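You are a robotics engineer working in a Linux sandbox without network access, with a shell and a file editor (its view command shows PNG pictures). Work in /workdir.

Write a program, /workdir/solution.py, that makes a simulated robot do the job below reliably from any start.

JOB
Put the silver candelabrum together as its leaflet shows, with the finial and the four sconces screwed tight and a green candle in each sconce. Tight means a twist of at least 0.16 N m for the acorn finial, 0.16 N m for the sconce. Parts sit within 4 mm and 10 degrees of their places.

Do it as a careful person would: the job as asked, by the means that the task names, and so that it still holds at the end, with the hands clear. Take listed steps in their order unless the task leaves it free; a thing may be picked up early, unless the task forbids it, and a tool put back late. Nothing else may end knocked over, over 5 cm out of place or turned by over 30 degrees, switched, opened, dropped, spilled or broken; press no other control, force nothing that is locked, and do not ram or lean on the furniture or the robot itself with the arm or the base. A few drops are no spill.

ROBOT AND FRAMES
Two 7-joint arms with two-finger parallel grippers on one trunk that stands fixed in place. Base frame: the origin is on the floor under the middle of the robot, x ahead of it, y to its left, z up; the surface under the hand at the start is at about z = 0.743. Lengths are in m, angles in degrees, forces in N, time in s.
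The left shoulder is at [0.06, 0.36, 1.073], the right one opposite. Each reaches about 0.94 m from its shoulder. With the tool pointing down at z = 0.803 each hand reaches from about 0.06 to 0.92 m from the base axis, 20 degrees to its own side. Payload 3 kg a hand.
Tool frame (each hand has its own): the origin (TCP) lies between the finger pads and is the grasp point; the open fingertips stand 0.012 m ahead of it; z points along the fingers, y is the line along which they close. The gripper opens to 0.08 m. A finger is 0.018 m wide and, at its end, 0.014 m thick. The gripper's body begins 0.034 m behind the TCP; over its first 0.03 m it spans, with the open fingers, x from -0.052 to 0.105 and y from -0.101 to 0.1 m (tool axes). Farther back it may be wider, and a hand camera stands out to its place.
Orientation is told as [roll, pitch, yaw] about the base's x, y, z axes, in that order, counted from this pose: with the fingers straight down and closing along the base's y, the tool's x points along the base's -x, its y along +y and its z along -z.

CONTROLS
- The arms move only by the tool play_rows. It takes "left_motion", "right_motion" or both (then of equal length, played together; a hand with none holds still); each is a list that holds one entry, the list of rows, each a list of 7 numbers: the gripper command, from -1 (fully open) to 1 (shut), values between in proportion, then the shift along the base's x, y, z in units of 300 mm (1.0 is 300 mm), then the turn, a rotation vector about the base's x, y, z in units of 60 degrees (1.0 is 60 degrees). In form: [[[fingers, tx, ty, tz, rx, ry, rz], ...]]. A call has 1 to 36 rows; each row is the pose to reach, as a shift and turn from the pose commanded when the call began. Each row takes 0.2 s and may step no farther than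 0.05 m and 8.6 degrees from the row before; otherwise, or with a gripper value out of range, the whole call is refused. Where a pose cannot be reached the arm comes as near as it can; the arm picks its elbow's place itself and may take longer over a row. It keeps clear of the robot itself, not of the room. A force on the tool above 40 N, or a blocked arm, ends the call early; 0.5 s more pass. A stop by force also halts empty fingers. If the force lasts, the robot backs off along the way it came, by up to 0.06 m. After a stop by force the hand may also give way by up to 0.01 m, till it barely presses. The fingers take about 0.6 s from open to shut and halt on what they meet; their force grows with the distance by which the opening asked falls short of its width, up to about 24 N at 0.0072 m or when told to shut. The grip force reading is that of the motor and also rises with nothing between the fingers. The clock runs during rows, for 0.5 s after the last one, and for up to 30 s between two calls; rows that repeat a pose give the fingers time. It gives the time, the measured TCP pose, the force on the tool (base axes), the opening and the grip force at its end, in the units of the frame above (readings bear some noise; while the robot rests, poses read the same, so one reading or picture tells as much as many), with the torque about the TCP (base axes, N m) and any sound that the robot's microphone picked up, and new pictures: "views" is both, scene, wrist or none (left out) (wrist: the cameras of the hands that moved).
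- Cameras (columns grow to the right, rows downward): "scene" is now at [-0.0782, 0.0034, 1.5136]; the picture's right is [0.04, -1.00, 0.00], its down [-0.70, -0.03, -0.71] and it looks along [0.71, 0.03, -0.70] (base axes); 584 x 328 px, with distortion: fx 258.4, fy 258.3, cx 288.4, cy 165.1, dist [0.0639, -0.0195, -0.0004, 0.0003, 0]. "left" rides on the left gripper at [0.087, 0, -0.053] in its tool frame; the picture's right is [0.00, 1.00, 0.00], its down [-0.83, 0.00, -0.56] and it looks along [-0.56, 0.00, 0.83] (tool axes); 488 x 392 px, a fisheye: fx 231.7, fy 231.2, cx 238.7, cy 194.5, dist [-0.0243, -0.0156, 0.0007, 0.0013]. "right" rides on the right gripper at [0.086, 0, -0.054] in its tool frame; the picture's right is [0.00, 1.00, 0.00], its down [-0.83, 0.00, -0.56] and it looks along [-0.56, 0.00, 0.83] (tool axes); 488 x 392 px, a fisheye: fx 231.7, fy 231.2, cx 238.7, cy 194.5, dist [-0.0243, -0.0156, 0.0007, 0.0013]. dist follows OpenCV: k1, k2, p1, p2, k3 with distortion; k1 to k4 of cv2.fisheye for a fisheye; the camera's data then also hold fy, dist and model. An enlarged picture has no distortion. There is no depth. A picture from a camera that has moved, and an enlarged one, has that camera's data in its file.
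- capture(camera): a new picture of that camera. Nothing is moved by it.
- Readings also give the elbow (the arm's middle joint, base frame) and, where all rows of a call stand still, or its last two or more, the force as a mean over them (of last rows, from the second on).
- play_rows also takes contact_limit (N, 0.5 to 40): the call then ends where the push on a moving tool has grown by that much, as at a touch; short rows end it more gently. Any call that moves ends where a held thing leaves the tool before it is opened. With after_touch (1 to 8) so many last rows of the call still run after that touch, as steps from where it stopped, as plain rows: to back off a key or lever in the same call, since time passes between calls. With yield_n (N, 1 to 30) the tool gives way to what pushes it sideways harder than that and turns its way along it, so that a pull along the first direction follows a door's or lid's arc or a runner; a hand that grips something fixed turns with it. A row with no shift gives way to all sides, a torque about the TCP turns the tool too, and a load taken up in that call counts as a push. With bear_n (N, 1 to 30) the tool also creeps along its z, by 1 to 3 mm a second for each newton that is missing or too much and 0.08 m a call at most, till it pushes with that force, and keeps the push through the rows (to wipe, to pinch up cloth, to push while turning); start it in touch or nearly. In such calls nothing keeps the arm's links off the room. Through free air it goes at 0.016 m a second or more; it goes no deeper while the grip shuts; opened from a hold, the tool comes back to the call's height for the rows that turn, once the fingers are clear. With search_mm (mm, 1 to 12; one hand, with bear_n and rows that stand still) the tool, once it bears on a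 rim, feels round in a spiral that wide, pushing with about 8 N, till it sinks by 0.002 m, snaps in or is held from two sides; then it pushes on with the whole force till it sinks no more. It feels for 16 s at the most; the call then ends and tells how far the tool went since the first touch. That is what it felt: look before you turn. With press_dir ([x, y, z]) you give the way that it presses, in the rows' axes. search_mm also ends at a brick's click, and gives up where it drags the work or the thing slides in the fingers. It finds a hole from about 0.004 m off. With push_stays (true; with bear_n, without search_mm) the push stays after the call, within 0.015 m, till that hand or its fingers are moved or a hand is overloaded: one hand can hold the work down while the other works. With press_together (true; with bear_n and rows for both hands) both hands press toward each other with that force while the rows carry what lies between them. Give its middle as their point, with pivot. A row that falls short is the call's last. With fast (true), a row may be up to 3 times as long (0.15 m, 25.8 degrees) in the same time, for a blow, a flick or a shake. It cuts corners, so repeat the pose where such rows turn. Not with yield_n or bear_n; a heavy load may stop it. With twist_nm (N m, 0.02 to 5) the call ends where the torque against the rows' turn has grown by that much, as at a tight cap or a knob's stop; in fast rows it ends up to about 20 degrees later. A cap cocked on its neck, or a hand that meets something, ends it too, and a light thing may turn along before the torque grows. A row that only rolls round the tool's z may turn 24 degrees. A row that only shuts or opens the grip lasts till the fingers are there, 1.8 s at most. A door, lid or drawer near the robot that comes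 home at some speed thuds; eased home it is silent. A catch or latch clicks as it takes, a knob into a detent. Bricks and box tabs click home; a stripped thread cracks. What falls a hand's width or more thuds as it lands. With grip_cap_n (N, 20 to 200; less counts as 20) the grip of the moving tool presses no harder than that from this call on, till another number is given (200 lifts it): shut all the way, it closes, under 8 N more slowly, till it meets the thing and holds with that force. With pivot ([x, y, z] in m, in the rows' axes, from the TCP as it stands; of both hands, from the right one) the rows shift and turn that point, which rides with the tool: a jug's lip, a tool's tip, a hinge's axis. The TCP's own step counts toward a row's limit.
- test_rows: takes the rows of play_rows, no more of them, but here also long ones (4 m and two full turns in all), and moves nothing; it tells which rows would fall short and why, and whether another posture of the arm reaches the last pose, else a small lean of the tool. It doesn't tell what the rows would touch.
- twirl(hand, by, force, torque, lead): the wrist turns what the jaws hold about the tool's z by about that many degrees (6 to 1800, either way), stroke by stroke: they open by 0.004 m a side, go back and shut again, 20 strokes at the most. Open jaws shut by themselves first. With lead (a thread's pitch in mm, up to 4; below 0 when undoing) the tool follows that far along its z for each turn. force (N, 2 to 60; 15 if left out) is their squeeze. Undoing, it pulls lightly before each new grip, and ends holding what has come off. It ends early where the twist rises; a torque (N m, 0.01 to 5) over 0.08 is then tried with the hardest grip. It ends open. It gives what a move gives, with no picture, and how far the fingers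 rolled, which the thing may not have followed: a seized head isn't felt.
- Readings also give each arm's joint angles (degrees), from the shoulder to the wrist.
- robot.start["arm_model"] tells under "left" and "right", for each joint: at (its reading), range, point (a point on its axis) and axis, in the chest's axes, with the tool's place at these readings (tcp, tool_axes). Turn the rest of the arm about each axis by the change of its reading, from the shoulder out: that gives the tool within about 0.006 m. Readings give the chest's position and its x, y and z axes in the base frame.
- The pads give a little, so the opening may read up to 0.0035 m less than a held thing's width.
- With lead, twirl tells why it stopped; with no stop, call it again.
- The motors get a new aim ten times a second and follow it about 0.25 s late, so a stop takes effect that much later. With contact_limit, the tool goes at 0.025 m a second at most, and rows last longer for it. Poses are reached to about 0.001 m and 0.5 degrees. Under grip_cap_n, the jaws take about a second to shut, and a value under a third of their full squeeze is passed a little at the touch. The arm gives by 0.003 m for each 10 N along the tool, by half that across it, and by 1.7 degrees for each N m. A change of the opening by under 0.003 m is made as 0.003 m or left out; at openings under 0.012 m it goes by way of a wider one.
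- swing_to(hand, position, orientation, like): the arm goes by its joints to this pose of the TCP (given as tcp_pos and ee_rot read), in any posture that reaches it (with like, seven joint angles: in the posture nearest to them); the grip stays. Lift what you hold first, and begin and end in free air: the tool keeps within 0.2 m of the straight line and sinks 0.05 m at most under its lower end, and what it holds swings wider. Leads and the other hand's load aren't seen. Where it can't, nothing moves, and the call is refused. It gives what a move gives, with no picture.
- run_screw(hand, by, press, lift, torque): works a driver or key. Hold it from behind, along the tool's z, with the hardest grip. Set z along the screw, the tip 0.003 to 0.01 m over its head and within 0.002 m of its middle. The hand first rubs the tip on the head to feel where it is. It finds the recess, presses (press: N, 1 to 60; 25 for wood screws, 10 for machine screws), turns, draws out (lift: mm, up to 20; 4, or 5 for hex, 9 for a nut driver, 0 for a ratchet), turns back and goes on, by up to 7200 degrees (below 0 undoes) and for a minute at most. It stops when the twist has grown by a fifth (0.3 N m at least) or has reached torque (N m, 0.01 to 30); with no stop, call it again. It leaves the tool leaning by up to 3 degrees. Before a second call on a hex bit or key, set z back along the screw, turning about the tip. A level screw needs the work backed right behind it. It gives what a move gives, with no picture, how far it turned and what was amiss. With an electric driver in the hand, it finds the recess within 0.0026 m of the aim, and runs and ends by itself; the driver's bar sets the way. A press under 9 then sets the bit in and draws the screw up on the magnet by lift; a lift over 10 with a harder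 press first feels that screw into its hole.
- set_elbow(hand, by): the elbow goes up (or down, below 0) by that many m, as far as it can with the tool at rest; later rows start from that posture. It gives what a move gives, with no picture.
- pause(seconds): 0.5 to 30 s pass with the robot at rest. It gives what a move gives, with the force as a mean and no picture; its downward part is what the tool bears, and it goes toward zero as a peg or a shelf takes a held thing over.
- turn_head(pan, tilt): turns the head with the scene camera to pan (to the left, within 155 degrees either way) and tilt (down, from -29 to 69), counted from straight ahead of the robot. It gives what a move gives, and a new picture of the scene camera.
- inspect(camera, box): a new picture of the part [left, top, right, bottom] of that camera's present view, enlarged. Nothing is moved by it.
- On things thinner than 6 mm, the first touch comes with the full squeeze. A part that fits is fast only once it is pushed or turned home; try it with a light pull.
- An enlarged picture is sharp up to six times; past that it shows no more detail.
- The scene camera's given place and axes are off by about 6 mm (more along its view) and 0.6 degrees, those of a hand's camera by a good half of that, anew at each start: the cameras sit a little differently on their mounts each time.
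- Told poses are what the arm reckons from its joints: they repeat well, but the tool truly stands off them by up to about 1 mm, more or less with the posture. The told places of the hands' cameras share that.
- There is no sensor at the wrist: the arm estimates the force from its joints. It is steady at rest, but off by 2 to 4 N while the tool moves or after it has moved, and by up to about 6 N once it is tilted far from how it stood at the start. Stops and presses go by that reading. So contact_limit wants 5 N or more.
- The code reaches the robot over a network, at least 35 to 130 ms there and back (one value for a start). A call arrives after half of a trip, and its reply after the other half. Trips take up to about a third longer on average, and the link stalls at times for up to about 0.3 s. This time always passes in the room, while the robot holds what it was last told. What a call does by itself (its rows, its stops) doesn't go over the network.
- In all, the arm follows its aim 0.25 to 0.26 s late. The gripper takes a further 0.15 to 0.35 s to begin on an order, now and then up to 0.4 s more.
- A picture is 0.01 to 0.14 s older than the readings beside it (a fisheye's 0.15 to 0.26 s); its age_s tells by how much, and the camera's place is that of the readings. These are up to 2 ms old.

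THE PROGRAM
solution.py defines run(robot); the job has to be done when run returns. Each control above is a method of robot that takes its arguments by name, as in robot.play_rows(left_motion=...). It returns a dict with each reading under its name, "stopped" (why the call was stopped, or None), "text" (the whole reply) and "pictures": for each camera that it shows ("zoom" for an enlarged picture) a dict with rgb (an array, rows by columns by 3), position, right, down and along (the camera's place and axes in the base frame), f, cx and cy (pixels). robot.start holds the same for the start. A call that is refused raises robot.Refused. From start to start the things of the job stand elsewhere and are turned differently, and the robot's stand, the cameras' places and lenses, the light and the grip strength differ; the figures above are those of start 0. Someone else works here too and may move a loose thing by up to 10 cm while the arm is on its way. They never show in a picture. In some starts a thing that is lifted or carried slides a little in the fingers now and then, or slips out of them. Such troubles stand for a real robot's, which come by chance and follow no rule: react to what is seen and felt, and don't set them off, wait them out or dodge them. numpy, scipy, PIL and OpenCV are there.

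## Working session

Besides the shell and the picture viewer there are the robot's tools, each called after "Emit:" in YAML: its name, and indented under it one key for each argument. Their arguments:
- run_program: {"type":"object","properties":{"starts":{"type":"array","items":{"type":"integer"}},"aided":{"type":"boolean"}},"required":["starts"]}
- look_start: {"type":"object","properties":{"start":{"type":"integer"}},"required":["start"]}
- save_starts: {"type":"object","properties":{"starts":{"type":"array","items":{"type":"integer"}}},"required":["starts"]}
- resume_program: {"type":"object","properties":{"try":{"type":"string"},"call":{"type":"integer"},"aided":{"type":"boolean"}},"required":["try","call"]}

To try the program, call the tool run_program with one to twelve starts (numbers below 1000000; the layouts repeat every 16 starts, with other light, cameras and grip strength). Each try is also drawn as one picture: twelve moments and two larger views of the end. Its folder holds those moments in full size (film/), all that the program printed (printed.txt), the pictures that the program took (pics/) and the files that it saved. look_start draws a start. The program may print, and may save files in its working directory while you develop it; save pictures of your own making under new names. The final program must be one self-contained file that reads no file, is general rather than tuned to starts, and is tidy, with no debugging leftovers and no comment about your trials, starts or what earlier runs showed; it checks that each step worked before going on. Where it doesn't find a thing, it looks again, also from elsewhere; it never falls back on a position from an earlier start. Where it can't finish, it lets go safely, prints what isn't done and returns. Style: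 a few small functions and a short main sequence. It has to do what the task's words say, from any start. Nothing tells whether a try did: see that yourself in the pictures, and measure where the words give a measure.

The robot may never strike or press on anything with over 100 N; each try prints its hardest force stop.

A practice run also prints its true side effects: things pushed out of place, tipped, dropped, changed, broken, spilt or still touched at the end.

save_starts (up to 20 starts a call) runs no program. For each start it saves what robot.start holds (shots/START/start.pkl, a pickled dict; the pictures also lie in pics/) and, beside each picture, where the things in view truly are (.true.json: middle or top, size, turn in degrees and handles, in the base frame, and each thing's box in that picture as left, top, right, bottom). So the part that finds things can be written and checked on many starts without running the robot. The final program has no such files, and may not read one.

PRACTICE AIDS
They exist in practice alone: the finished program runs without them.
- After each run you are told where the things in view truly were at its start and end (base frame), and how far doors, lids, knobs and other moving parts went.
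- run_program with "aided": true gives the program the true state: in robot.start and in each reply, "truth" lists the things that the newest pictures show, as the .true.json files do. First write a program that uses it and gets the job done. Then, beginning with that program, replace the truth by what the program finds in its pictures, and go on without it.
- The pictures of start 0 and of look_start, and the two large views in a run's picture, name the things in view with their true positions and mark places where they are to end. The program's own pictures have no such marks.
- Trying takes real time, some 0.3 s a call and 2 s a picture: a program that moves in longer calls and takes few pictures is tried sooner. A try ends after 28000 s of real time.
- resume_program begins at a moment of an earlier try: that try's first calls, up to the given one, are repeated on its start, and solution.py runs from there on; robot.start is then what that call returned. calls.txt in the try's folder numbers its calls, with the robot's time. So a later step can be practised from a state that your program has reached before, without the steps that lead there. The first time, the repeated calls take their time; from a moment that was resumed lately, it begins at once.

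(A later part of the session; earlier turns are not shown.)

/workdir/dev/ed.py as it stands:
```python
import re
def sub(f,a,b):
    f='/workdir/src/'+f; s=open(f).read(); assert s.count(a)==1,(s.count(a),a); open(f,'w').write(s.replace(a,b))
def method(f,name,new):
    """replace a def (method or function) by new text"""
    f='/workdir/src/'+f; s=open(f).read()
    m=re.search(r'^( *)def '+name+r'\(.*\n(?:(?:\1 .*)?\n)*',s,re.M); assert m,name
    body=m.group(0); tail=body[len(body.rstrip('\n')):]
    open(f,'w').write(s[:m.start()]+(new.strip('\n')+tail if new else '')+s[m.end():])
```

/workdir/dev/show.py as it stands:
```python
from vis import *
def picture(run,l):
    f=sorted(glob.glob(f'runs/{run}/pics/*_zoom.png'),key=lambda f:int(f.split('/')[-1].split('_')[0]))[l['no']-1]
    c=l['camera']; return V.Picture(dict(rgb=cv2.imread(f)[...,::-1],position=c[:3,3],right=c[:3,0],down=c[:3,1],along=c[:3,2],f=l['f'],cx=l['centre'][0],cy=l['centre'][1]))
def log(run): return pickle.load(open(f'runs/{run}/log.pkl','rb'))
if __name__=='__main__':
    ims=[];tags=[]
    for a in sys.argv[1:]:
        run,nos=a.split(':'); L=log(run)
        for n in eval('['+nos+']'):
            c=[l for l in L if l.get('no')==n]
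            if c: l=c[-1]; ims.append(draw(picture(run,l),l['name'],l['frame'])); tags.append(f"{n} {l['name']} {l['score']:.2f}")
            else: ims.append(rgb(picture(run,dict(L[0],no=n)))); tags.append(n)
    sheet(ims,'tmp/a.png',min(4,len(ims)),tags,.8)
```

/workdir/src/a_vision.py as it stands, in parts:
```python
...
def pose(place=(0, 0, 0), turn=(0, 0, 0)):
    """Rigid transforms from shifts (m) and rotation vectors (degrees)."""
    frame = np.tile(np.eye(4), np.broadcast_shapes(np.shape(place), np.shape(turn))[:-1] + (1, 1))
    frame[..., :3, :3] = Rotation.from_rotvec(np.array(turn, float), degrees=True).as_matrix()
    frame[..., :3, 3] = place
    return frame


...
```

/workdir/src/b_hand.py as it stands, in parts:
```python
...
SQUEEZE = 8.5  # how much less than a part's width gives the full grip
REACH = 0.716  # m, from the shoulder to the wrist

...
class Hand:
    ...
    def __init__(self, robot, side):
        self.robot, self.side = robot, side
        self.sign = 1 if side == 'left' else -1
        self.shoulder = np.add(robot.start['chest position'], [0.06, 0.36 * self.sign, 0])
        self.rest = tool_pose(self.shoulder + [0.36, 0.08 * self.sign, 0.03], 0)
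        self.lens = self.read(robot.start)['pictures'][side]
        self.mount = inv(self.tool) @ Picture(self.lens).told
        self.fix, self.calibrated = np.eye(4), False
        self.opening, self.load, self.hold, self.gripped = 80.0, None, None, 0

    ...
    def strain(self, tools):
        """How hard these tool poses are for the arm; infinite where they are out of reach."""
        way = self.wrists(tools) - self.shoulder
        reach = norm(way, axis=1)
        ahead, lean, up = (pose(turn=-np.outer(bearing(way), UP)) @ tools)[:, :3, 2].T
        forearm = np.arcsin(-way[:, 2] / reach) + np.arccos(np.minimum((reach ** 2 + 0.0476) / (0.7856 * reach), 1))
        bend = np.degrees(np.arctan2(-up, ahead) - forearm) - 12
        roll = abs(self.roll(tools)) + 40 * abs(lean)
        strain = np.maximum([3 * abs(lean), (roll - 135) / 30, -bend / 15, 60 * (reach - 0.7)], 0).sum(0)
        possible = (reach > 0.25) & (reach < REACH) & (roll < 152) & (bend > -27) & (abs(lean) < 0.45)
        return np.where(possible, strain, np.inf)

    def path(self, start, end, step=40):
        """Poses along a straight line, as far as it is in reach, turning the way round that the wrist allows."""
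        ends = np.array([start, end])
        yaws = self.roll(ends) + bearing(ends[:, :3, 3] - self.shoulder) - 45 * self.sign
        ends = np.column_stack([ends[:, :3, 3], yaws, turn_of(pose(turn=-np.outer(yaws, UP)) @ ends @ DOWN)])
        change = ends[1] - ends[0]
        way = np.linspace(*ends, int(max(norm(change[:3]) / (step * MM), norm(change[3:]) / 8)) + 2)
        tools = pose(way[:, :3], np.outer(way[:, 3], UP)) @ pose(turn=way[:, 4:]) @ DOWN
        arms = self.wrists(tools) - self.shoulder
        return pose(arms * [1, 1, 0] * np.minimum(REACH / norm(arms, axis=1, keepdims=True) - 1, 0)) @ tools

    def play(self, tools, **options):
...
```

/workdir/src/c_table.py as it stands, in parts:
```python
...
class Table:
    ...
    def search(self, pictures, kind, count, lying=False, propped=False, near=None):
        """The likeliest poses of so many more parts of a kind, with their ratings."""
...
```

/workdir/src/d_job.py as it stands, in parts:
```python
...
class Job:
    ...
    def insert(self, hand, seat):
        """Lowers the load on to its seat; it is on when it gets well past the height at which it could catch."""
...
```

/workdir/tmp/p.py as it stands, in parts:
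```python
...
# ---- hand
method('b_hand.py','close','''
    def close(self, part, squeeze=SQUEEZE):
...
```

View /workdir/tmp/a.png

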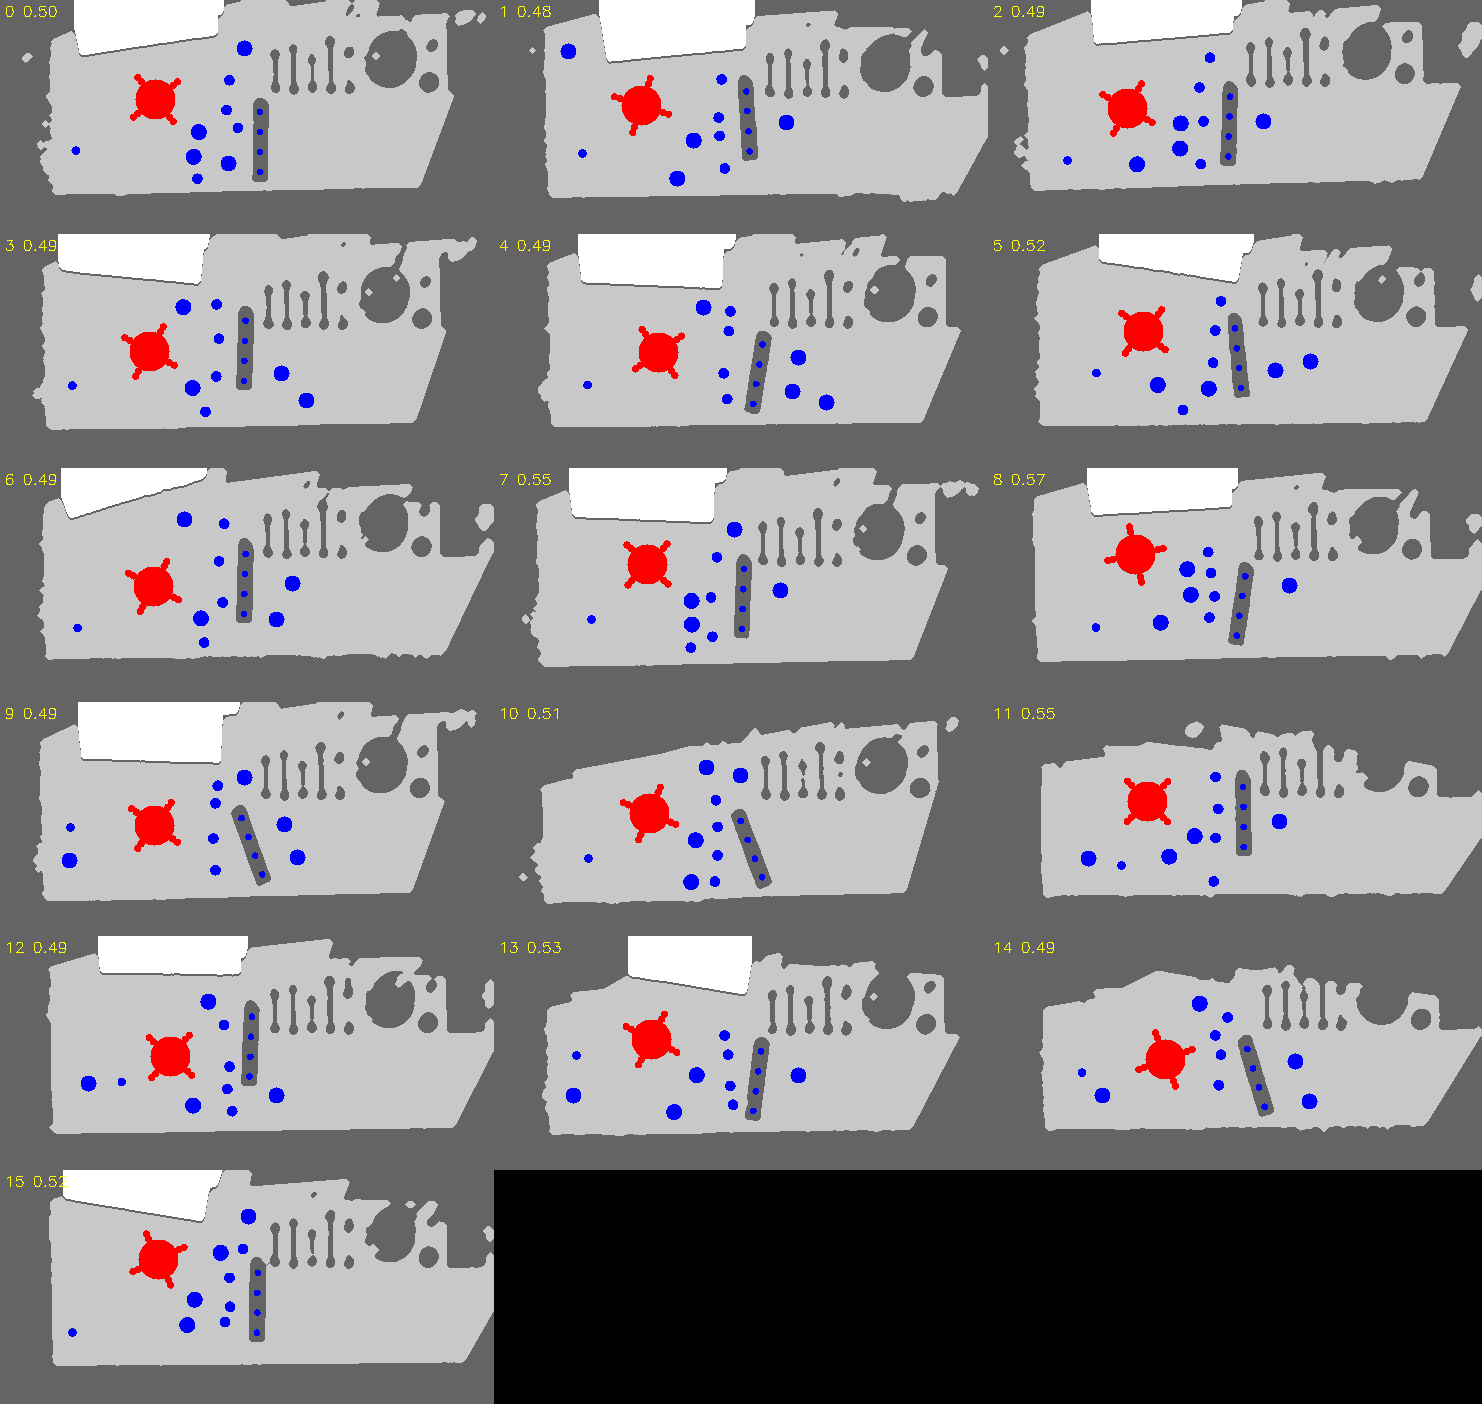

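```bash
cd /workdir && cat > tmp/e.py <<'EOF'
import sys,re; sys.path.insert(0,'dev')
from ed import *
sub('b_hand.py',"[0.36, 0.08 * self.sign, 0.03]","[0.33, 0.14 * self.sign, 0.03]")
EOF
python3 tmp/e.py; python3 dev/fake.py 'range(16)' -45 2>&1 | sed 's/R:pa R:pa R:pa R:pa R:sc R:sc R:sc R:sc R:ca R:ca R:ca R:ca The candelabrum is complete./ok/' | cut -c1-400 | uniq;  python3 dev/fake.py 'range(16)' 0 2>&1 | sed 's/R:pa R:pa R:pa R:pa R:sc R:sc R:sc R:sc R:ca R:ca R:ca R:ca The candelabrum is complete./ok/'| cut -c1-400 | uniq; python3 -c "
import cv2; a=cv2.imread('tmp/a.png'); cv2.imwrite('tmp/a.png',cv2.resize(a,None,fx=.7,fy=.7,interpolation=cv2.INTER_AREA))"
```

```text
== 0 R:fo R:st R:br R:fi ok
== 1 R:fo R:st R:br R:fi R:pa [right reach 0.225 0.404 [ 0.42 -0.37  0.91]] R:pa R:pa R:pa R:sc R:sc R:sc R:sc R:sc R:ca R:ca R:ca R:ca The candelabrum is complete.
== 2 R:fo R:st R:br R:fi R:pa R:pa R:pa R:pa R:sc R:sc R:sc R:sc R:sc R:ca R:ca R:ca R:ca The candelabrum is complete.
== 3 R:fo R:st R:br R:fi R:pa R:pa R:pa R:pa R:sc R:sc R:sc R:sc R:sc R:ca R:ca R:ca R:ca The candelabrum is complete.
== 4 R:fo R:st R:br R:fi R:pa [right reach 0.213 0.411 [ 0.43 -0.41  0.91]] R:pa R:pa R:pa R:sc R:sc R:sc R:sc R:sc R:ca R:ca R:ca R:ca The candelabrum is complete.
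== 5 R:fo R:st R:br R:fi ok
== 6 R:fo R:st R:br R:fi R:pa R:pa R:pa R:pa R:sc R:sc R:sc R:sc R:sc R:ca R:ca R:ca R:ca The candelabrum is complete.
== 7 R:fo R:st R:br R:fi R:pa R:pa R:pa R:pa R:sc R:sc R:sc R:sc R:sc R:sc R:ca R:ca R:ca R:ca The candelabrum is complete.
== 8 R:fo R:st R:br R:fi ok
== 9 R:fo R:st R:br R:fi R:pa [right reach 0.222 0.408 [ 0.37 -0.5   0.91]] R:pa R:pa R:pa R:sc R:sc R:sc R:sc R:sc R:ca R:ca R:ca R:ca R:ca The candelabrum is complete.
== 10 R:fo R:st R:br R:fi R:pa R:pa R:pa R:pa R:pa R:sc R:sc R:sc R:sc R:sc R:sc R:ca R:ca R:ca R:ca R:ca The candelabrum is complete.
== 11 R:fo [right reach 0.225 0.388 [ 0.44 -0.39  0.91]] R:st R:br R:fi R:pa R:pa R:pa R:pa R:sc R:sc R:sc R:sc R:sc R:ca R:ca R:ca R:ca The candelabrum is complete.
== 12 R:fo R:st R:br R:fi R:pa R:pa R:pa R:pa R:pa R:sc R:sc R:sc R:sc R:sc R:ca R:ca R:ca R:ca The candelabrum is complete.
== 13 R:fo R:st R:br [right reach 0.228 0.415 [ 0.53 -0.28  0.91]] R:fi R:pa R:pa R:pa R:pa R:pa R:sc R:sc R:sc R:sc R:sc R:sc R:ca R:ca R:ca R:ca R:ca The candelabrum is complete.
== 14 R:fo R:st R:br R:fi [right reach 0.228 0.400 [ 0.43 -0.41  0.91]] R:pa [right reach 0.228 0.326 [ 0.08 -0.76  0.96]] R:pa R:pa R:pa R:sc R:sc R:sc R:sc R:ca R:ca R:ca R:ca The candelabrum is complete.
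== 15 R:fo R:st R:br R:fi ok
== 0 R:fo L:st R:st L:br R:br L:fi R:fi R:pa R:pa R:pa R:pa L:pa R:pa R:sc R:sc R:sc R:sc R:sc R:ca R:ca R:ca R:ca The candelabrum is complete.
== 1 R:fo R:st L:br R:br L:fi R:fi R:pa R:pa R:pa L:pa R:pa R:sc R:sc R:sc R:ca R:sc R:sc R:ca R:ca R:ca R:ca The candelabrum is complete.
== 2 R:fo L:st R:st L:br R:br L:fi R:fi R:pa R:pa R:pa R:pa R:pa R:sc R:sc R:sc R:ca R:ca R:ca R:sc R:sc R:ca R:ca R:ca R:ca The candelabrum is complete.
== 3 R:fo L:st R:st L:br R:br L:fi R:fi R:pa R:pa R:pa R:pa R:pa R:sc R:sc R:sc R:sc R:sc R:ca R:ca R:ca R:ca The candelabrum is complete.
== 4 R:fo R:st L:br R:br L:fi R:fi R:pa R:pa R:pa R:pa R:pa R:sc R:sc R:sc R:sc R:sc R:ca R:ca R:ca R:ca The candelabrum is complete.
== 5 R:fo R:st L:br R:br L:fi R:fi R:pa R:pa R:pa L:pa R:pa R:sc R:sc L:sc R:sc R:ca R:ca R:ca R:sc R:sc R:ca R:ca R:ca R:ca The candelabrum is complete.
== 6 R:fo L:st R:st L:br R:br L:fi R:fi R:pa R:pa R:pa R:pa R:pa R:sc R:sc R:sc R:ca R:ca R:sc R:sc R:ca R:ca R:ca R:ca The candelabrum is complete.
== 7 R:fo R:st L:br R:br L:fi R:fi R:pa ok
== 8 R:fo L:st R:st L:br R:br L:fi R:fi R:pa R:pa R:pa R:sc R:pa R:pa R:sc R:sc R:sc R:sc R:ca R:ca R:ca R:ca The candelabrum is complete.
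== 9 R:fo L:st R:st L:br R:br R:fi R:pa ok
== 10 R:fo L:st R:st L:br R:br R:fi R:pa ok
== 11 R:fo R:st L:br R:br L:fi R:fi R:pa R:pa R:pa R:pa R:pa R:sc R:sc R:sc R:sc R:sc R:ca R:ca R:ca R:ca The candelabrum is complete.
== 12 R:fo R:st L:br R:br L:fi R:fi R:pa R:pa ok
== 13 R:fo L:st R:st L:br R:br R:fi R:pa R:pa R:pa R:pa R:pa R:sc R:sc R:sc R:sc R:sc R:ca R:ca R:ca R:ca The candelabrum is complete.
== 14 R:fo L:st R:st L:br R:br L:fi R:fi R:pa R:pa ok
== 15 R:fo R:st L:br R:br L:fi R:fi R:pa R:pa L:pa R:pa R:sc L:pa R:pa R:sc R:sc R:sc R:ca R:sc R:sc R:ca R:ca R:ca R:ca The candelabrum is complete.
```

View /workdir/tmp/a.png

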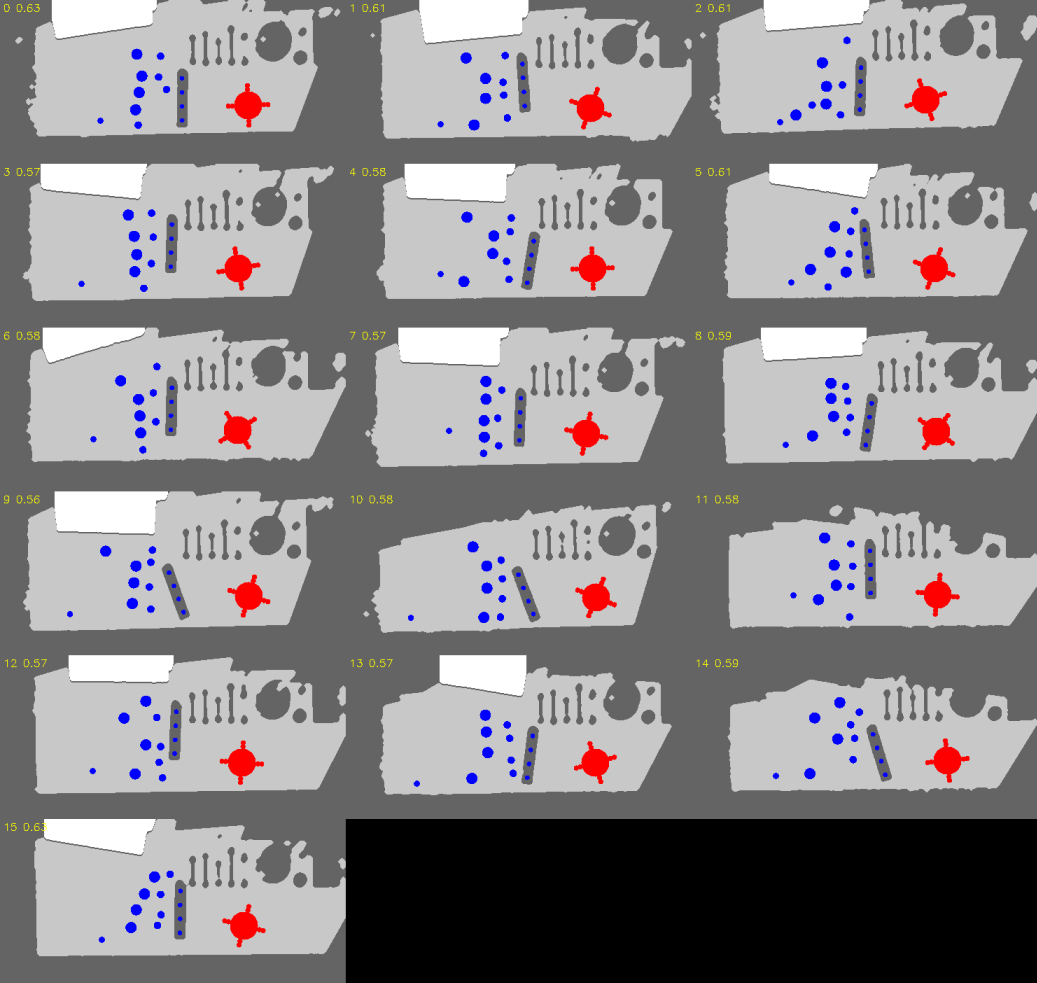

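```bash
cd /workdir && cat > tmp/e.py <<'EOF'
import sys,re; sys.path.insert(0,'dev')
from ed import *
sub('b_hand.py',"REACH = 0.716  # m, from the shoulder to the wrist","NEAREST, FARTHEST = 0.25, 0.716  # m, from the shoulder to the wrist")
sub('b_hand.py',"(reach > 0.25) & (reach < REACH)","(reach > NEAREST) & (reach < FARTHEST)")
sub('b_hand.py',"""        return pose(arms * [1, 1, 0] * np.minimum(REACH / norm(arms, axis=1, keepdims=True) - 1, 0)) @ tools
""","""        reach = norm(arms, axis=1, keepdims=True)
        return pose(arms * [1, 1, 0] * (np.clip(reach, NEAREST, FARTHEST) / reach - 1)) @ tools
""")
EOF
python3 tmp/e.py; cat dev/slips.py | head -30; python3 dev/slips.py runs/02[5-9]* runs/03* 2>&1 | cut -c1-150 | tail -60
```

```text
import glob,re,pickle,numpy as np,sys
for r in sorted(sum([glob.glob(f'runs/{a}') for a in sys.argv[1:]],[])):
    try: P=[l for l in pickle.load(open(r+'/log.pkl','rb')) if l['name']=='play']
    except: continue
    inj=0; out=None
    for l in open(r+'/trace.txt'):
        m=re.match(r'\[(\d+) (\d+)s\]',l)
        if 'INJECT' in l: inj=1
        if 'PICK' in l:
            inj=0; n0=int(m[1]); w=l.split(); pick=np.array(re.search(r'\] PICK.*\[(.*)\]',l)[1].split(),float)
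            if out and w[4]==out[1]: print(out[0],'->',pick[:2],f'moved {np.linalg.norm(pick[:2]-out[2][:2])*1e3:.0f}',w[-1]); out=None
        if 'has slipped' in l and not inj and P:
            n=int(m[1]); Q=[p for p in P if n0<p['n']<=n]; g=Q[-1]['got'][:3,3]
            if out: print(out[0],'-> ?')
            out=(f"{r[5:]} {l.split()[4]} across {np.linalg.norm((g-pick)[:2])*1e3:.0f} up {(g-pick)[2]*1e3:.0f} at {g[:2].round(2)}",l.split()[4],g)
    if out: print(out[0],'-> ?')
```

```bash
cd /workdir && python3 dev/slips.py '01[4-9]*' '02*' '03*' 2>&1 | cut -c1-150 | sort -k2,2 -s | tail -70; ls -d runs/01[4-9]* runs/02* runs/03* | wc -l
```

```text
028_start6 branch across 1 up 156 at [ 0.75 -0.43] -> [ 0.755 -0.428] moved 6 t0
033_start108 branch across 0 up 83 at [0.84 0.2 ] -> [0.838 0.207] moved 10 t0
035_start208 branch across 1 up 27 at [0.64 0.11] -> [0.639 0.11 ] moved 1 t0
026_start2 candle across 1 up 102 at [0.63 0.12] -> ?
034_start5 candle across 1 up 93 at [ 0.7  -0.17] -> [ 0.704 -0.175] moved 3 t14
035_start209 candle across 676 up 213 at [ 0.74 -0.59] -> [ 0.774 -0.166] moved 421 t8
026_start6 finial across 0 up 167 at [ 0.65 -0.26] -> ?
028_start6 finial across 100 up 172 at [ 0.58 -0.34] -> [ 0.606 -0.311] moved 36 t0
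028_start7 finial across 102 up 36 at [0.65 0.08] -> [0.688 0.107] moved 51 t0
030_start108 finial across 3 up 37 at [0.61 0.15] -> [0.612 0.145] moved 2 t0
030_start111 finial across 1 up 95 at [0.56 0.18] -> [0.585 0.16 ] moved 31 t0
030_start111 finial across 204 up 49 at [ 0.58 -0.02] -> [0.617 0.001] moved 42 t0
030_start111 finial across 496 up 176 at [ 0.71 -0.32] -> [ 0.709 -0.257] moved 59 t0
030_start113 finial across 188 up 129 at [0.57 0.09] -> [0.565 0.245] moved 153 t0
030_start115 finial across 0 up 37 at [0.68 0.27] -> [0.673 0.263] moved 12 t0
030_start115 finial across 0 up 37 at [0.67 0.26] -> [0.672 0.257] moved 6 t0
030_start115 finial across 106 up 36 at [0.64 0.16] -> [0.657 0.22 ] moved 66 t0
031_start108 finial across 0 up 25 at [0.67 0.16] -> [0.674 0.16 ] moved 0 t10
031_start108 finial across 0 up 38 at [0.68 0.03] -> [0.681 0.031] moved 1 t0
031_start108 finial across 4 up 37 at [0.68 0.03] -> [0.686 0.034] moved 2 t0
031_start115 finial across 3 up 36 at [0.68 0.27] -> [0.679 0.273] moved 2 t0
031_start115 finial across 222 up 111 at [0.62 0.06] -> [0.626 0.075] moved 17 t0
028_start5 foot across 1 up 31 at [0.78 0.1 ] -> [0.781 0.103] moved 2 t20
030_start111 foot across 604 up 70 at [ 0.68 -0.42] -> [ 0.683 -0.421] moved 0 t0
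033_start118 foot across 135 up 74 at [ 0.47 -0.62] -> [ 0.501 -0.587] moved 39 t0
030_start109 pan across 1 up 137 at [ 0.76 -0.1 ] -> [ 0.765 -0.101] moved 2 t0
030_start111 pan across 86 up 175 at [0.62 0.06] -> [0.619 0.087] moved 28 t0
034_start1 pan across 1 up 25 at [ 0.68 -0.01] -> [ 0.68 -0.01] moved 1 t0
034_start111 pan across 0 up 25 at [0.6  0.16] -> [0.602 0.155] moved 1 t0
034_start111 pan across 1 up 201 at [0.63 0.06] -> [0.633 0.064] moved 2 t0
034_start111 pan across 1 up 110 at [ 0.77 -0.25] -> [ 0.769 -0.246] moved 2 t0
034_start111 pan across 0 up 94 at [ 0.85 -0.01] -> [ 0.854 -0.014] moved 4 t45
034_start118 pan across 0 up 25 at [ 0.59 -0.64] -> [ 0.594 -0.641] moved 0 t0
034_start5 pan across 1 up 78 at [ 0.81 -0.03] -> [ 0.812 -0.026] moved 1 t20
035_start208 pan across 0 up 25 at [ 0.71 -0.03] -> [ 0.715 -0.026] moved 1 t0
035_start208 pan across 255 up 199 at [ 0.67 -0.25] -> [0.865 0.027] moved 338 t45
035_start223 pan across 201 up 81 at [0.56 0.19] -> ?
028_start2 sconce across 0 up 113 at [ 0.58 -0.1 ] -> [ 0.584 -0.096] moved 0 t0
029_start19 sconce across 1 up 104 at [ 0.56 -0.12] -> ?
031_start108 sconce across 1 up 25 at [ 0.57 -0.17] -> [ 0.565 -0.16 ] moved 9 t0
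031_start115 sconce across 1 up 25 at [ 0.56 -0.12] -> [ 0.557 -0.119] moved 1 t0
033_start108 sconce across 1 up 56 at [ 0.63 -0.15] -> [ 0.634 -0.154] moved 1 t0
034_start5 sconce across 0 up 25 at [ 0.57 -0.01] -> [ 0.576 -0.006] moved 6 t0
035_start210 sconce across 1 up 126 at [ 0.61 -0.1 ] -> [ 0.733 -0.113] moved 128 t0
035_start211 sconce across 594 up 217 at [ 0.57 -0.69] -> [ 0.566 -0.686] moved 1 t0
030_start109 stem across 0 up 112 at [0.6  0.09] -> [0.695 0.061] moved 100 t26
030_start118 stem across 626 up 159 at [ 0.21 -0.82] -> ?
034_start108 stem across 0 up 107 at [0.61 0.11] -> [0.609 0.11 ] moved 2 t0
034_start118 stem across 1 up 104 at [ 0.63 -0.36] -> [ 0.671 -0.308] moved 65 t0
89
```

```bash
cd /workdir && cat dev/ctx.sh; dev/ctx.sh 035_start210 435 660 170 | grep -v SURVEY | head -50; echo; dev/ctx.sh 035_start210 980 1300 150 | grep -v "SURVEY\|SHORT" | head -90
```

```text
#!/bin/sh
awk -v a=$2 -v b=$3 '{n=substr($1,2)+0; if(n>=a&&n<=b) print}' /workdir/runs/$1/trace.txt | grep -v 'STOP play_rows ose now' | cut -c1-${4:-170}
[440 975s]   STOP play_rows ng left the tool; the commanded pose is now the measured one [-0.2, -0.4, 0.7] [-0.8, -0.4, 0.0]
[440 975s] MISHAP the sconce has slipped
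[453 992s] ODD sconce [0.554, -0.076] z 15 tilt 89 missed #79
[453 992s] ODD sconce [0.645, -0.014] z 15 tilt 89 lying #79
[453 992s] PHANTOM Lsconce [ 0.813 -0.321]
[455 1026s]   #80 sconce 0.08 d [ 3.8  0.3 -0.2] 0.0 err [ -10.6 -293.9  141.1] tilt 0
[457 1029s]   #81 sconce 0.06 d [-3.2 -0.1 -1. ] 0.0 err [ -17.7 -294.3  140.4] tilt 0
[457 1029s] SEATED sconce False 0.08 0.06
[461 1039s]   #82 sconce 0.82 d [-0.3  0.3  0. ] 0.0 err [ 0.2 -0.5  0.3] tilt 0
[461 1039s] PICK right sconce [ 0.733 -0.113  0.761] y-88 t0
[470 1056s]   #83 pan 0.67 d [-1.9 -1.9  0. ] 0.0 err [-0.3 -1.   0.3] tilt 0
[474 1066s] INSERT sconce [-0.   0.   0.6] [1.1, -0.6, 2.2] w 28.9
[478 1070s]   #84 sconce 0.75 d [ 0.6  0.6 -0.8] 0.0 err [ 0.3 -0.5 -0.5] tilt 0
[478 1070s] SEATED sconce True 0.75
[484 1082s]   #85 lying sconce 0.62 d [-3.3  1.4  0. ] 3.0 err [-0.8  0.3 -0.1] tilt 89
[484 1082s] PICK right sconce [ 0.652 -0.009  0.75 ] y-179 t26
[492 1100s] SPOT [ 0.708 -0.     0.733]
[505 1126s]   #86 sconce 0.82 d [ 0.8 -0.7  0. ] 0.0 err [ 0.4 -0.8  0.3] tilt 0
[505 1126s] PICK right sconce [ 0.708 -0.001  0.761] y-1 t0
[517 1149s]   #87 pan 0.67 d [-1.8 -1.3  0. ] 0.0 err [ 0.  -0.5  0.3] tilt 0
[521 1159s] INSERT sconce [ 0.2 -0.3 -0.3] [-1.3, 0.7, 0.5] w 30.3
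[526 1164s]   #88 sconce 0.73 d [ 0.5 -0.3 -0.8] 0.0 err [ 0.5 -0.8 -0.5] tilt 0
[526 1164s] SEATED sconce True 0.73
[528 1168s]   SHORT right [ 0.903 -0.302  0.903] [-41.3  -3.1  -0.2] [ 0.2  0.1 -0.1] [7.1, 67.3, -8.5, 36.5, 7.8, 76.7, -10.7]
[529 1170s]   SHORT right [ 0.903 -0.302  0.903] [-41.2  -3.3  -0.1] [-0.3  0.  -0.1] [6.9, 67.2, -8.2, 36.5, 8.1, 76.7, -10.9]
[530 1173s]   SHORT right [ 0.903 -0.302  0.873] [-41.3  -2.6   0.1] [ 0.2  0.2 -0.1] [7.2, 68.8, -8.2, 38.0, 7.8, 73.7, -10.7]
[531 1173s]   #89 lying sconce 0.28 d [ 2.1 -2.6  0. ] 23.0 err [ 100.5   77.5 -145.1] tilt 0
[536 1180s]   #90 lying sconce 0.41 d [-0.4 -0.9  0. ] 2.5 err [  95.1   85.3 -145.1] tilt 0
[536 1180s] MISHAP the sconce is not seen where it is expected
[548 1195s] ODD sconce [0.554, -0.076] z 15 tilt 89 lying #94
[550 1230s]   #95 sconce 0.05 d [ 3.3 -0.9  2. ] 0.0 err [-114.7   15.8    2.3] tilt 0
[552 1232s]   #96 sconce 0.08 d [0.1 4.  1.5] 0.0 err [-117.9   20.7    1.9] tilt 0
[552 1232s] SEATED sconce False 0.05 0.08
[556 1238s]   #97 candle 0.76 d [-0.2 -1.   0. ] 0.0 err [-0.2 -1.1  0.3] tilt 0
[556 1238s] PICK right candle [ 0.804 -0.195  0.814] y17 t0
[562 1250s] SPOT [0.689 0.047 0.733]
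[575 1271s]   #98 candle 0.75 d [-0.5 -0.3  0. ] 0.0 err [-1.  -0.6  0.3] tilt 0
[575 1271s] PICK right candle [ 0.744 -0.191  0.814] y9 t10
[581 1282s] SPOT [0.602 0.044 0.733]
[594 1305s]   #99 candle 0.57 d [-0.9 -0.1  0. ] 0.0 err [-0.9 -0.2  0.3] tilt 0
[594 1305s] PICK right candle [ 0.624 -0.182  0.814] y-17 t0
[600 1317s] SPOT [0.608 0.144 0.733]
[613 1344s]   #100 candle 0.76 d [-0.3 -0.8  0. ] 0.0 err [-0.6 -0.9  0.3] tilt 0
[613 1344s] PICK right candle [ 0.684 -0.187  0.814] y22 t0
[619 1355s] SPOT [ 0.699 -0.692  0.733]
[635 1398s]   #101 sconce 0.83 d [ 0.3 -0.4  0. ] 0.0 err [-0.1 -0.6  0.3] tilt 0
[635 1398s] PICK right sconce [ 0.919 -0.139  0.761] y173 t45
[641 1410s] SPOT [ 0.762 -0.102  0.733]
[652 1433s]   #102 sconce 0.84 d [ 0.1 -0.9  0. ] 0.0 err [-0.5 -0.6  0.3] tilt 0
[652 1433s] PICK right sconce [ 0.763 -0.103  0.761] y-1 t0

[985 2285s]   HEARD thud
[985 2285s] INJECT candle [0.689 0.047 0.974]
[986 2286s] MISHAP the candle has slipped
[998 2302s] ODD candle [0.731, 0.095] z 10 tilt 90 missed #178
[998 2302s] PHANTOM candle [ 0.693 -0.68 ]
[1000 2316s]   #179 candle 0.16 d [ 1.  -0.4 -2. ] 0.0 err [-116.8   14.2   -4.7] tilt 0
[1002 2319s]   #180 candle 0.08 d [4.  1.7 1.7] 0.0 err [-113.8   16.3   -1. ] tilt 0
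[1002 2319s] SEATED candle False 0.16 0.08
[1007 2329s]   #181 candle 0.42 d [-4.6  1.7  0. ] 0.0 err [-13.1  14.8  24.3] tilt 0
[1007 2329s] PICK right candle [ 0.688 -0.678  0.833] y-26 t0
[1012 2338s] MISHAP the fingers missed the candle
[1025 2355s] ODD candle [0.731, 0.095] z 10 tilt 90 missed #185
[1025 2355s] PHANTOM candle [ 0.691 -0.679]
[1027 2367s]   #186 candle 0.14 d [ 1.  -0.2 -1.6] 0.0 err [-117.3   14.    -4.3] tilt 0
[1029 2370s]   #187 candle 0.09 d [ 3.2 -1.7 -1.9] 0.0 err [-115.2   12.6   -4.6] tilt 0
[1029 2370s] SEATED candle False 0.14 0.09
[1033 2378s]   #188 candle 0.44 d [-3.2  1.1  0. ] 0.0 err [-13.3  15.5  24.3] tilt 0
[1033 2378s] PICK right candle [ 0.688 -0.677  0.833] y-26 t0
[1038 2388s] MISHAP the fingers missed the candle
[1051 2404s] ODD candle [0.731, 0.095] z 10 tilt 90 missed #192
[1051 2404s] PHANTOM candle [ 0.691 -0.679]
[1053 2418s]   #193 candle 0.13 d [ 1.4 -1.4 -1.9] 0.0 err [-116.6   13.6   -4.6] tilt 0
[1055 2421s]   #194 candle 0.08 d [ 2.9 -0.5 -1.9] 0.0 err [-115.    14.6   -4.6] tilt 0
[1055 2421s] SEATED candle False 0.13 0.08
[1060 2430s]   #195 candle 0.46 d [-3.7 -1.7 -2.7] 3.0 err [-11.8  13.7  21.5] tilt 0
[1060 2430s] PICK right candle [ 0.69  -0.679  0.83 ] y-33 t3
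[1065 2440s] MISHAP the fingers missed the candle
[1078 2458s] ODD candle [0.731, 0.095] z 10 tilt 90 missed #199
[1078 2458s] PHANTOM candle [ 0.691 -0.679]
[1080 2470s]   #200 candle 0.12 d [ 1.4 -0.1 -2. ] 0.0 err [-116.7   14.4   -4.7] tilt 0
[1082 2473s]   #201 candle 0.08 d [ 2.8 -2.  -1.9] 0.0 err [-115.2   12.5   -4.5] tilt 0
[1082 2473s] SEATED candle False 0.12 0.08
[1086 2482s]   #202 candle 0.45 d [-4.4 -0.9  0. ] 0.0 err [-14.8  13.5  24.3] tilt 0
[1086 2482s] PICK right candle [ 0.686 -0.68   0.833] y-18 t0
[1091 2491s] MISHAP the fingers missed the candle
[1104 2507s] ODD candle [0.731, 0.095] z 10 tilt 90 missed #206
[1104 2507s] PHANTOM candle [ 0.689 -0.682]
[1106 2520s]   #207 candle 0.12 d [ 1.1 -1.2 -2. ] 0.0 err [-116.3   14.1   -4.7] tilt 0
[1108 2523s]   #208 candle 0.09 d [ 2.2 -2.6 -2. ] 0.0 err [-115.1   12.7   -4.7] tilt 0
[1108 2523s] SEATED candle False 0.12 0.09
[1112 2532s]   #209 candle 0.43 d [-3.8  1.8  0. ] 0.0 err [-15.3  13.   24.3] tilt 0
[1112 2532s] PICK right candle [ 0.686 -0.68   0.833] y-18 t0
[1117 2541s] MISHAP the fingers missed the candle
[1130 2557s] ODD candle [0.731, 0.095] z 10 tilt 90 missed #213
[1130 2557s] PHANTOM candle [ 0.69  -0.679]
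[1132 2570s]   #214 candle 0.13 d [ 1.1 -0.8 -2. ] 0.0 err [-117.    13.7   -4.7] tilt 0
[1134 2573s]   #215 candle 0.07 d [ 2.6 -2.1 -2. ] 0.0 err [-115.5   12.4   -4.7] tilt 0
[1134 2573s] SEATED candle False 0.13 0.07
[1139 2582s]   #216 candle 0.42 d [-1.7 -0.6  0. ] 0.0 err [-12.4  13.   24.3] tilt 0
[1139 2582s] PICK right candle [ 0.689 -0.68   0.833] y-26 t8
[1144 2592s] MISHAP the fingers missed the candle
[1157 2608s] ODD candle [0.731, 0.095] z 10 tilt 90 missed #220
[1157 2608s] PHANTOM candle [ 0.692 -0.68 ]
[1159 2621s]   #221 candle 0.13 d [ 1.4 -0.7 -2. ] 0.0 err [-116.3   13.8   -4.7] tilt 0
[1161 2624s]   #222 candle 0.09 d [ 3.6  1.5 -2. ] 0.0 err [-114.    16.    -4.7] tilt 0
[1161 2624s] SEATED candle False 0.13 0.09
[1166 2633s]   #223 candle 0.47 d [-7.1 -2.2 -2.5] 2.0 err [-14.4  12.   21.8] tilt 0
[1168 2635s]   #224 candle 0.60 d [ 28.1 -21.8   1.3] 19.4 err [-0.  -0.4 20.5] tilt 0
[1170 2637s]   #225 candle 0.57 d [10.  -7.6  3.4] 11.0 err [ 2.9 -2.9 19.9] tilt 0
[1173 2640s]   #226 candle 0.62 d [-1.   0.6  0. ] 0.0 err [ 1.9 -2.3 19.9] tilt 0
[1173 2640s] PICK right candle [ 0.693 -0.687  0.826] y-11 t14
[1182 2657s]   #227 sconce 0.79 d [-1.2  0.3  0. ] 0.0 err [ 0.2 -0.2 -2.7] tilt 0
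[1186 2670s] INSERT candle [-0.3 -0.5 -0.5] [0.8, 0.2, 3.2] w 18.4
[1187 2671s]   HEARD thud
[1190 2675s]   #228 candle 0.14 d [ 4.   0.8 -1.5] 0.0 err [-119.8   11.6   -4.2] tilt 0
[1192 2678s]   #229 candle 0.09 d [ 2.4 -2.3 -2. ] 0.0 err [-121.4    8.5   -4.7] tilt 0
[1192 2678s] SEATED candle False 0.14 0.09
[1192 2678s] MISHAP the candle is not in its seat
[1203 2692s] ODD candle [0.297, -0.478] z -730 tilt 90 missed #233
[1203 2692s] ODD candle [0.731, 0.095] z 10 tilt 90 lying #233
[1203 2692s] PHANTOM Lcandle [ 1.041 -0.479]
[1205 2726s]   #234 candle 0.14 d [0.  3.3 1.6] 0.0 err [-118.8   10.    -1.1] tilt 0
[1207 2730s]   #235 candle 0.08 d [-0.5  0.2  1.8] 0.0 err [-119.3    6.9   -0.9] tilt 0
[1207 2730s] SEATED candle False 0.14 0.08
[1211 2741s]   #236 lying candle 0.81 d [-64.1 -74.9   0. ] 180.0 err [-0.8 -1.1  0.3] tilt 90
[1211 2741s] MISHAP there is no way to grip the candle
[1223 2758s] ODD candle [0.297, -0.478] z -730 tilt 90 missed #240
[1223 2758s] ODD candle [0.731, 0.095] z 10 tilt 90 lying #240
[1223 2758s] PHANTOM Lcandle [ 1.041 -0.474]
[1225 2792s]   #241 candle 0.14 d [-1.7  3.6  2. ] 0.0 err [-120.2   10.4   -0.7] tilt 0
[1227 2795s]   #242 candle 0.09 d [ 1.   2.6 -2. ] 0.0 err [-117.5    9.4   -4.7] tilt 0
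[1227 2795s] SEATED candle False 0.14 0.09
[1231 2807s]   #243 lying candle 0.81 d [-64.  -75.1   0. ] 180.0 err [-0.7 -1.2  0.3] tilt 90
[1231 2807s] MISHAP there is no way to grip the candle
[1243 2824s] ODD candle [0.297, -0.478] z -730 tilt 90 missed #247
[1243 2824s] ODD candle [0.731, 0.095] z 10 tilt 90 lying #247
[1243 2824s] PHANTOM Lcandle [ 1.009 -0.64 ]
[1245 2859s]   #248 candle 0.13 d [ 2.  3. -2.] 0.0 err [-117.     9.8   -4.7] tilt 0
[1247 2862s]   #249 candle 0.10 d [ 0.9  2.2 -2. ] 0.0 err [-118.     9.    -4.6] tilt 0
[1247 2862s] SEATED candle False 0.13 0.10
```

```bash
cd /workdir && dev/ctx.sh 035_start223 58 131 150 | grep -v "SURVEY"; echo; dev/ctx.sh 035_start214 353 440 150 | grep -v "SURVEY\|SEATED" | tail -12; echo;  grep -B7 "does not go on\|not in its seat" runs/035_start209/trace.txt | cut -c1-200;  grep -B7 "does not go on" runs/035_start210/trace.txt | cut -c1-200
```

```text
[59 131s]   HEARD thud
[59 131s] INJECT stem [0.657 0.025 0.852]
[60 132s] MISHAP the stem has slipped
[69 144s]   SHORT right [0.585 0.259 1.1  ] [-20.9 -24.8  -0.2] [-0.1  0.1  0. ] [52.5, 55.4, -8.2, 29.6, 6.0, 92.5, 17.5]
[71 146s]   SHORT right [0.463 0.422 1.1  ] [  46.2 -137.7   -0.5] [0.5 2.7 6.7] [57.7, 55.6, -7.2, 29.5, 4.7, 90.9, 19.0]
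[72 146s] ODD stem [0.667, 0.02] z 16 tilt 84 lying #19
[76 183s]   #20 stem 0.14 d [-1.  -0.5 -1.4] 0.0 err [ -10.  -300.2   47.2] tilt 84
[81 190s]   #21 stem 0.18 d [-1.6 -0.5 -1.8] 0.0 err [ -10.6 -300.2   46.7] tilt 84
[81 190s] SEATED stem False 0.14 0.18
[86 199s]   #22 pan 0.85 d [-0.4  0.6  0. ] 0.0 err [ 0.2 -0.1  0.5] tilt 0
[86 199s] PICK right pan [0.71  0.051 0.746] y13 t0
[92 210s] SPOT [0.563 0.189 0.733]
[94 214s]   STOP play_rows ng left the tool; the commanded pose is now the measured one [0.7, 1.3, -0.8] [2.3, 0.8, 0.4]
[94 214s] MISHAP the pan has slipped
[104 229s]   SHORT right [0.585 0.253 1.1  ] [-19.  -21.1  -0.1] [-0.  -0.3 -0.1] [53.8, 52.2, -10.9, 35.7, 7.8, 89.4, 15.4]
[106 232s]   SHORT right [0.462 0.416 1.1  ] [  39.9 -122.5    0. ] [-0.6  2.   6.3] [47.7, 59.4, 31.1, 25.9, -27.5, 92.8, 24.3]
[108 233s] ODD stem [0.667, 0.02] z 16 tilt 84 lying #26
[110 269s]   SHORT right [ 0.748 -0.269  0.903] [-13.2   8.6   0.3] [ 1.4 -0.5 -1.8] [-18.0, 38.3, 31.7, 95.0, -25.7, 53.4, 14.3]
[114 272s]   #27 stem 0.13 d [-1.2  1.9 -2. ] 0.0 err [ -10.4 -298.    46.6] tilt 84
[120 281s]   #28 stem 0.16 d [-1.2 -0.6  0.4] 0.0 err [ -10.4 -300.4   48.9] tilt 84
[120 281s] SEATED stem False 0.13 0.16
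[125 288s]   #29 lying stem 0.44 d [-0.7  0.6  0. ] 0.4 err [2.2 0.6 1.9] tilt 84
[130 294s]   #30 lying stem 0.37 d [-3.2 -0.2  0. ] 0.2 err [-0.   0.1  1.9] tilt 84
[130 294s] MISHAP the stem is not seen where it is expected

[395 856s] PICK right pan [0.695 0.019 0.751] y5 t0
[405 876s]   #75 stud 0.83 d [-0.1  1.   0. ] 0.0 
[409 886s] INSERT pan [-0.5  0.2  0.1] [1.5, -0.3, 0.0] w 45.8
[415 893s]   #76 pan 0.72 d [-0.3  0.1 -0.5] 0.0 
[419 901s]   #77 pan 0.37 d [-1.8  0.7  0. ] 0.0 
[421 904s]   SHORT right [ 0.767 -0.114  0.907] [-14.8  -5.8  -0.4] [-0.2  0.1 -0.1] [19.7, 65.8, 4.9, 36.2, -12.0, 96.9, -22.1]
[422 906s]   SHORT right [ 0.767 -0.114  0.907] [-14.9  -5.8   0.1] [-0.2  0.1 -0.1] [19.6, 65.8, 4.9, 36.1, -12.0, 96.9, -22.1]
[423 909s]   SHORT right [ 0.767 -0.114  0.838] [-13.1  -5.6   0.2] [ 0.2 -0.2  0.1] [19.5, 69.5, 4.7, 39.4, -12.2, 89.6, -21.0]
[424 909s]   #78 pan 0.36 d [-1.5  1.   0. ] 0.0 
[424 909s] MISHAP the pan is not seen where it is expected
[438 955s]   #83 pan 0.10 d [-1.4  1.4 -2. ] 0.0 
[440 958s]   #84 pan 0.10 d [-0.3  0.4 -1.6] 0.0 

[513 1028s] SEATED sconce True 0.77
[517 1035s]   #82 candle 0.75 d [-0.8 -0.6  0. ] 0.0 err [-0.9 -0.7  0.3] tilt 0
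[517 1035s] PICK right candle [0.635 0.082 0.815] y-0 t0
[527 1054s]   #83 sconce 0.76 d [-0.3 -0.4  0. ] 0.0 err [-0.3 -0.6 -2.7] tilt 0
[531 1062s]   STOP play_rows stopped in row 10 (right hand): the force on the tool changed by as much as was asked; the commanded pose now lies on the row's line, as far along as the tool got [-3.6, 1
[531 1062s]   SHORT right [ 0.729 -0.446  0.969] [ 1.  -0.2 28.5] [-0.3 -0.5  0.2] [8.8, 27.0, -19.3, 93.7, 10.8, 60.7, -5.4]
[533 1081s]   SEARCH ['the right tool went since the first touch: [0.0034, 0.001, -0.0013]']
[533 1081s] MISHAP the candle does not go on
--
[624 1267s] PICK right candle [ 0.661 -0.176  0.82 ] y-17 t0
[633 1285s]   #105 sconce 0.71 d [-0.6 -0.6  0. ] 0.0 err [ 0.6  0.3 -2.7] tilt 0
[637 1299s] INSERT candle [-0. -0.  0.] [-1.3, 0.6, -1.4] w 19.5
[638 1300s]   HEARD thud
[642 1304s]   #106 candle 0.04 d [-2.5  3.7  2. ] 0.0 err [-87.9 -80.   -0.7] tilt 0
[644 1307s]   #107 candle 0.13 d [ 3.1 -2.9 -2. ] 0.0 err [-82.2 -86.6  -4.7] tilt 0
[644 1307s] SEATED candle False 0.04 0.13
[644 1307s] MISHAP the candle is not in its seat
[1294 2962s] SPOT [ 0.579 -0.231  0.733]
[1309 2991s]   #254 candle 0.73 d [-0.2  0.1  0. ] 0.0 err [-0.6 -0.1  0.3] tilt 0
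[1309 2991s] PICK right candle [ 0.578 -0.231  0.809] y-55 t0
[1318 3008s]   #255 sconce 0.80 d [-0.7 -0.6  0. ] 0.0 err [ 0.4  0.1 -3.7] tilt 0
[1322 3019s]   STOP play_rows stopped in row 13 (right hand): the force on the tool changed by as much as was asked; the commanded pose now lies on the row's line, as far along as the tool got [1.2, 1
[1322 3019s]   SHORT right [ 0.587 -0.514  0.964] [-0.  -0.5 23. ] [-0.3 -0.2  0.1] [20.0, 7.4, -37.1, 124.3, 6.3, 49.6, -47.9]
[1324 3038s]   SEARCH ['the right tool went since the first touch: [-0.0011, -0.0027, -0.0011]']
[1324 3038s] MISHAP the candle does not go on
```

```bash
cd /workdir && python3 dev/show.py 035_start223:29,30 035_start214:77,78; grep -h "lying" runs/03[0-5]*/trace.txt | grep " err " | python3 -c "
import sys,re,collections,numpy as np
D=collections.defaultdict(list)
for l in sys.stdin:
    m=re.search(r'lying (\w+) ([\d.]+) .*err \[(.*)\] tilt (\d+)',l); e=np.array(m[3].split(),float)
    D[m[1],bool(np.linalg.norm(e)<9 and int(m[4])>45)].append(int(float(m[2])*100))
for k in sorted(D): print(k,*sorted(D[k]))"
```

```text
('candle', False) 78 78 78 78 79 79 80 80 81
('candle', True) 78 78 79 79 80 80 80 81 81 81 81 81 81 81 81 81 82 82 82 82 82 82 82 82 82 82 82 82 82 82 82 82 82 82 82 82 82 82 82 82 83 83 83 83 83 83 83 83 83 83 83 83 83 83 83 83 83 83 83 83 83 83 83 83 83 83 83 83 83 84
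('finial', False) 39 40 40 41
('finial', True) 47 56 59 60 60 60 61 61 62 62 63 63 64 65 65 67 67 68 68 68 68 68
('sconce', False) 28 28 34 34 39 40 40 41 42 42
('sconce', True) 38 40 45 46 46 47 47 48 48 49 49 50 50 51 52 62 64 68
('stem', True) 37 44 49 49 51 53 54 55 56 57 59 60
```

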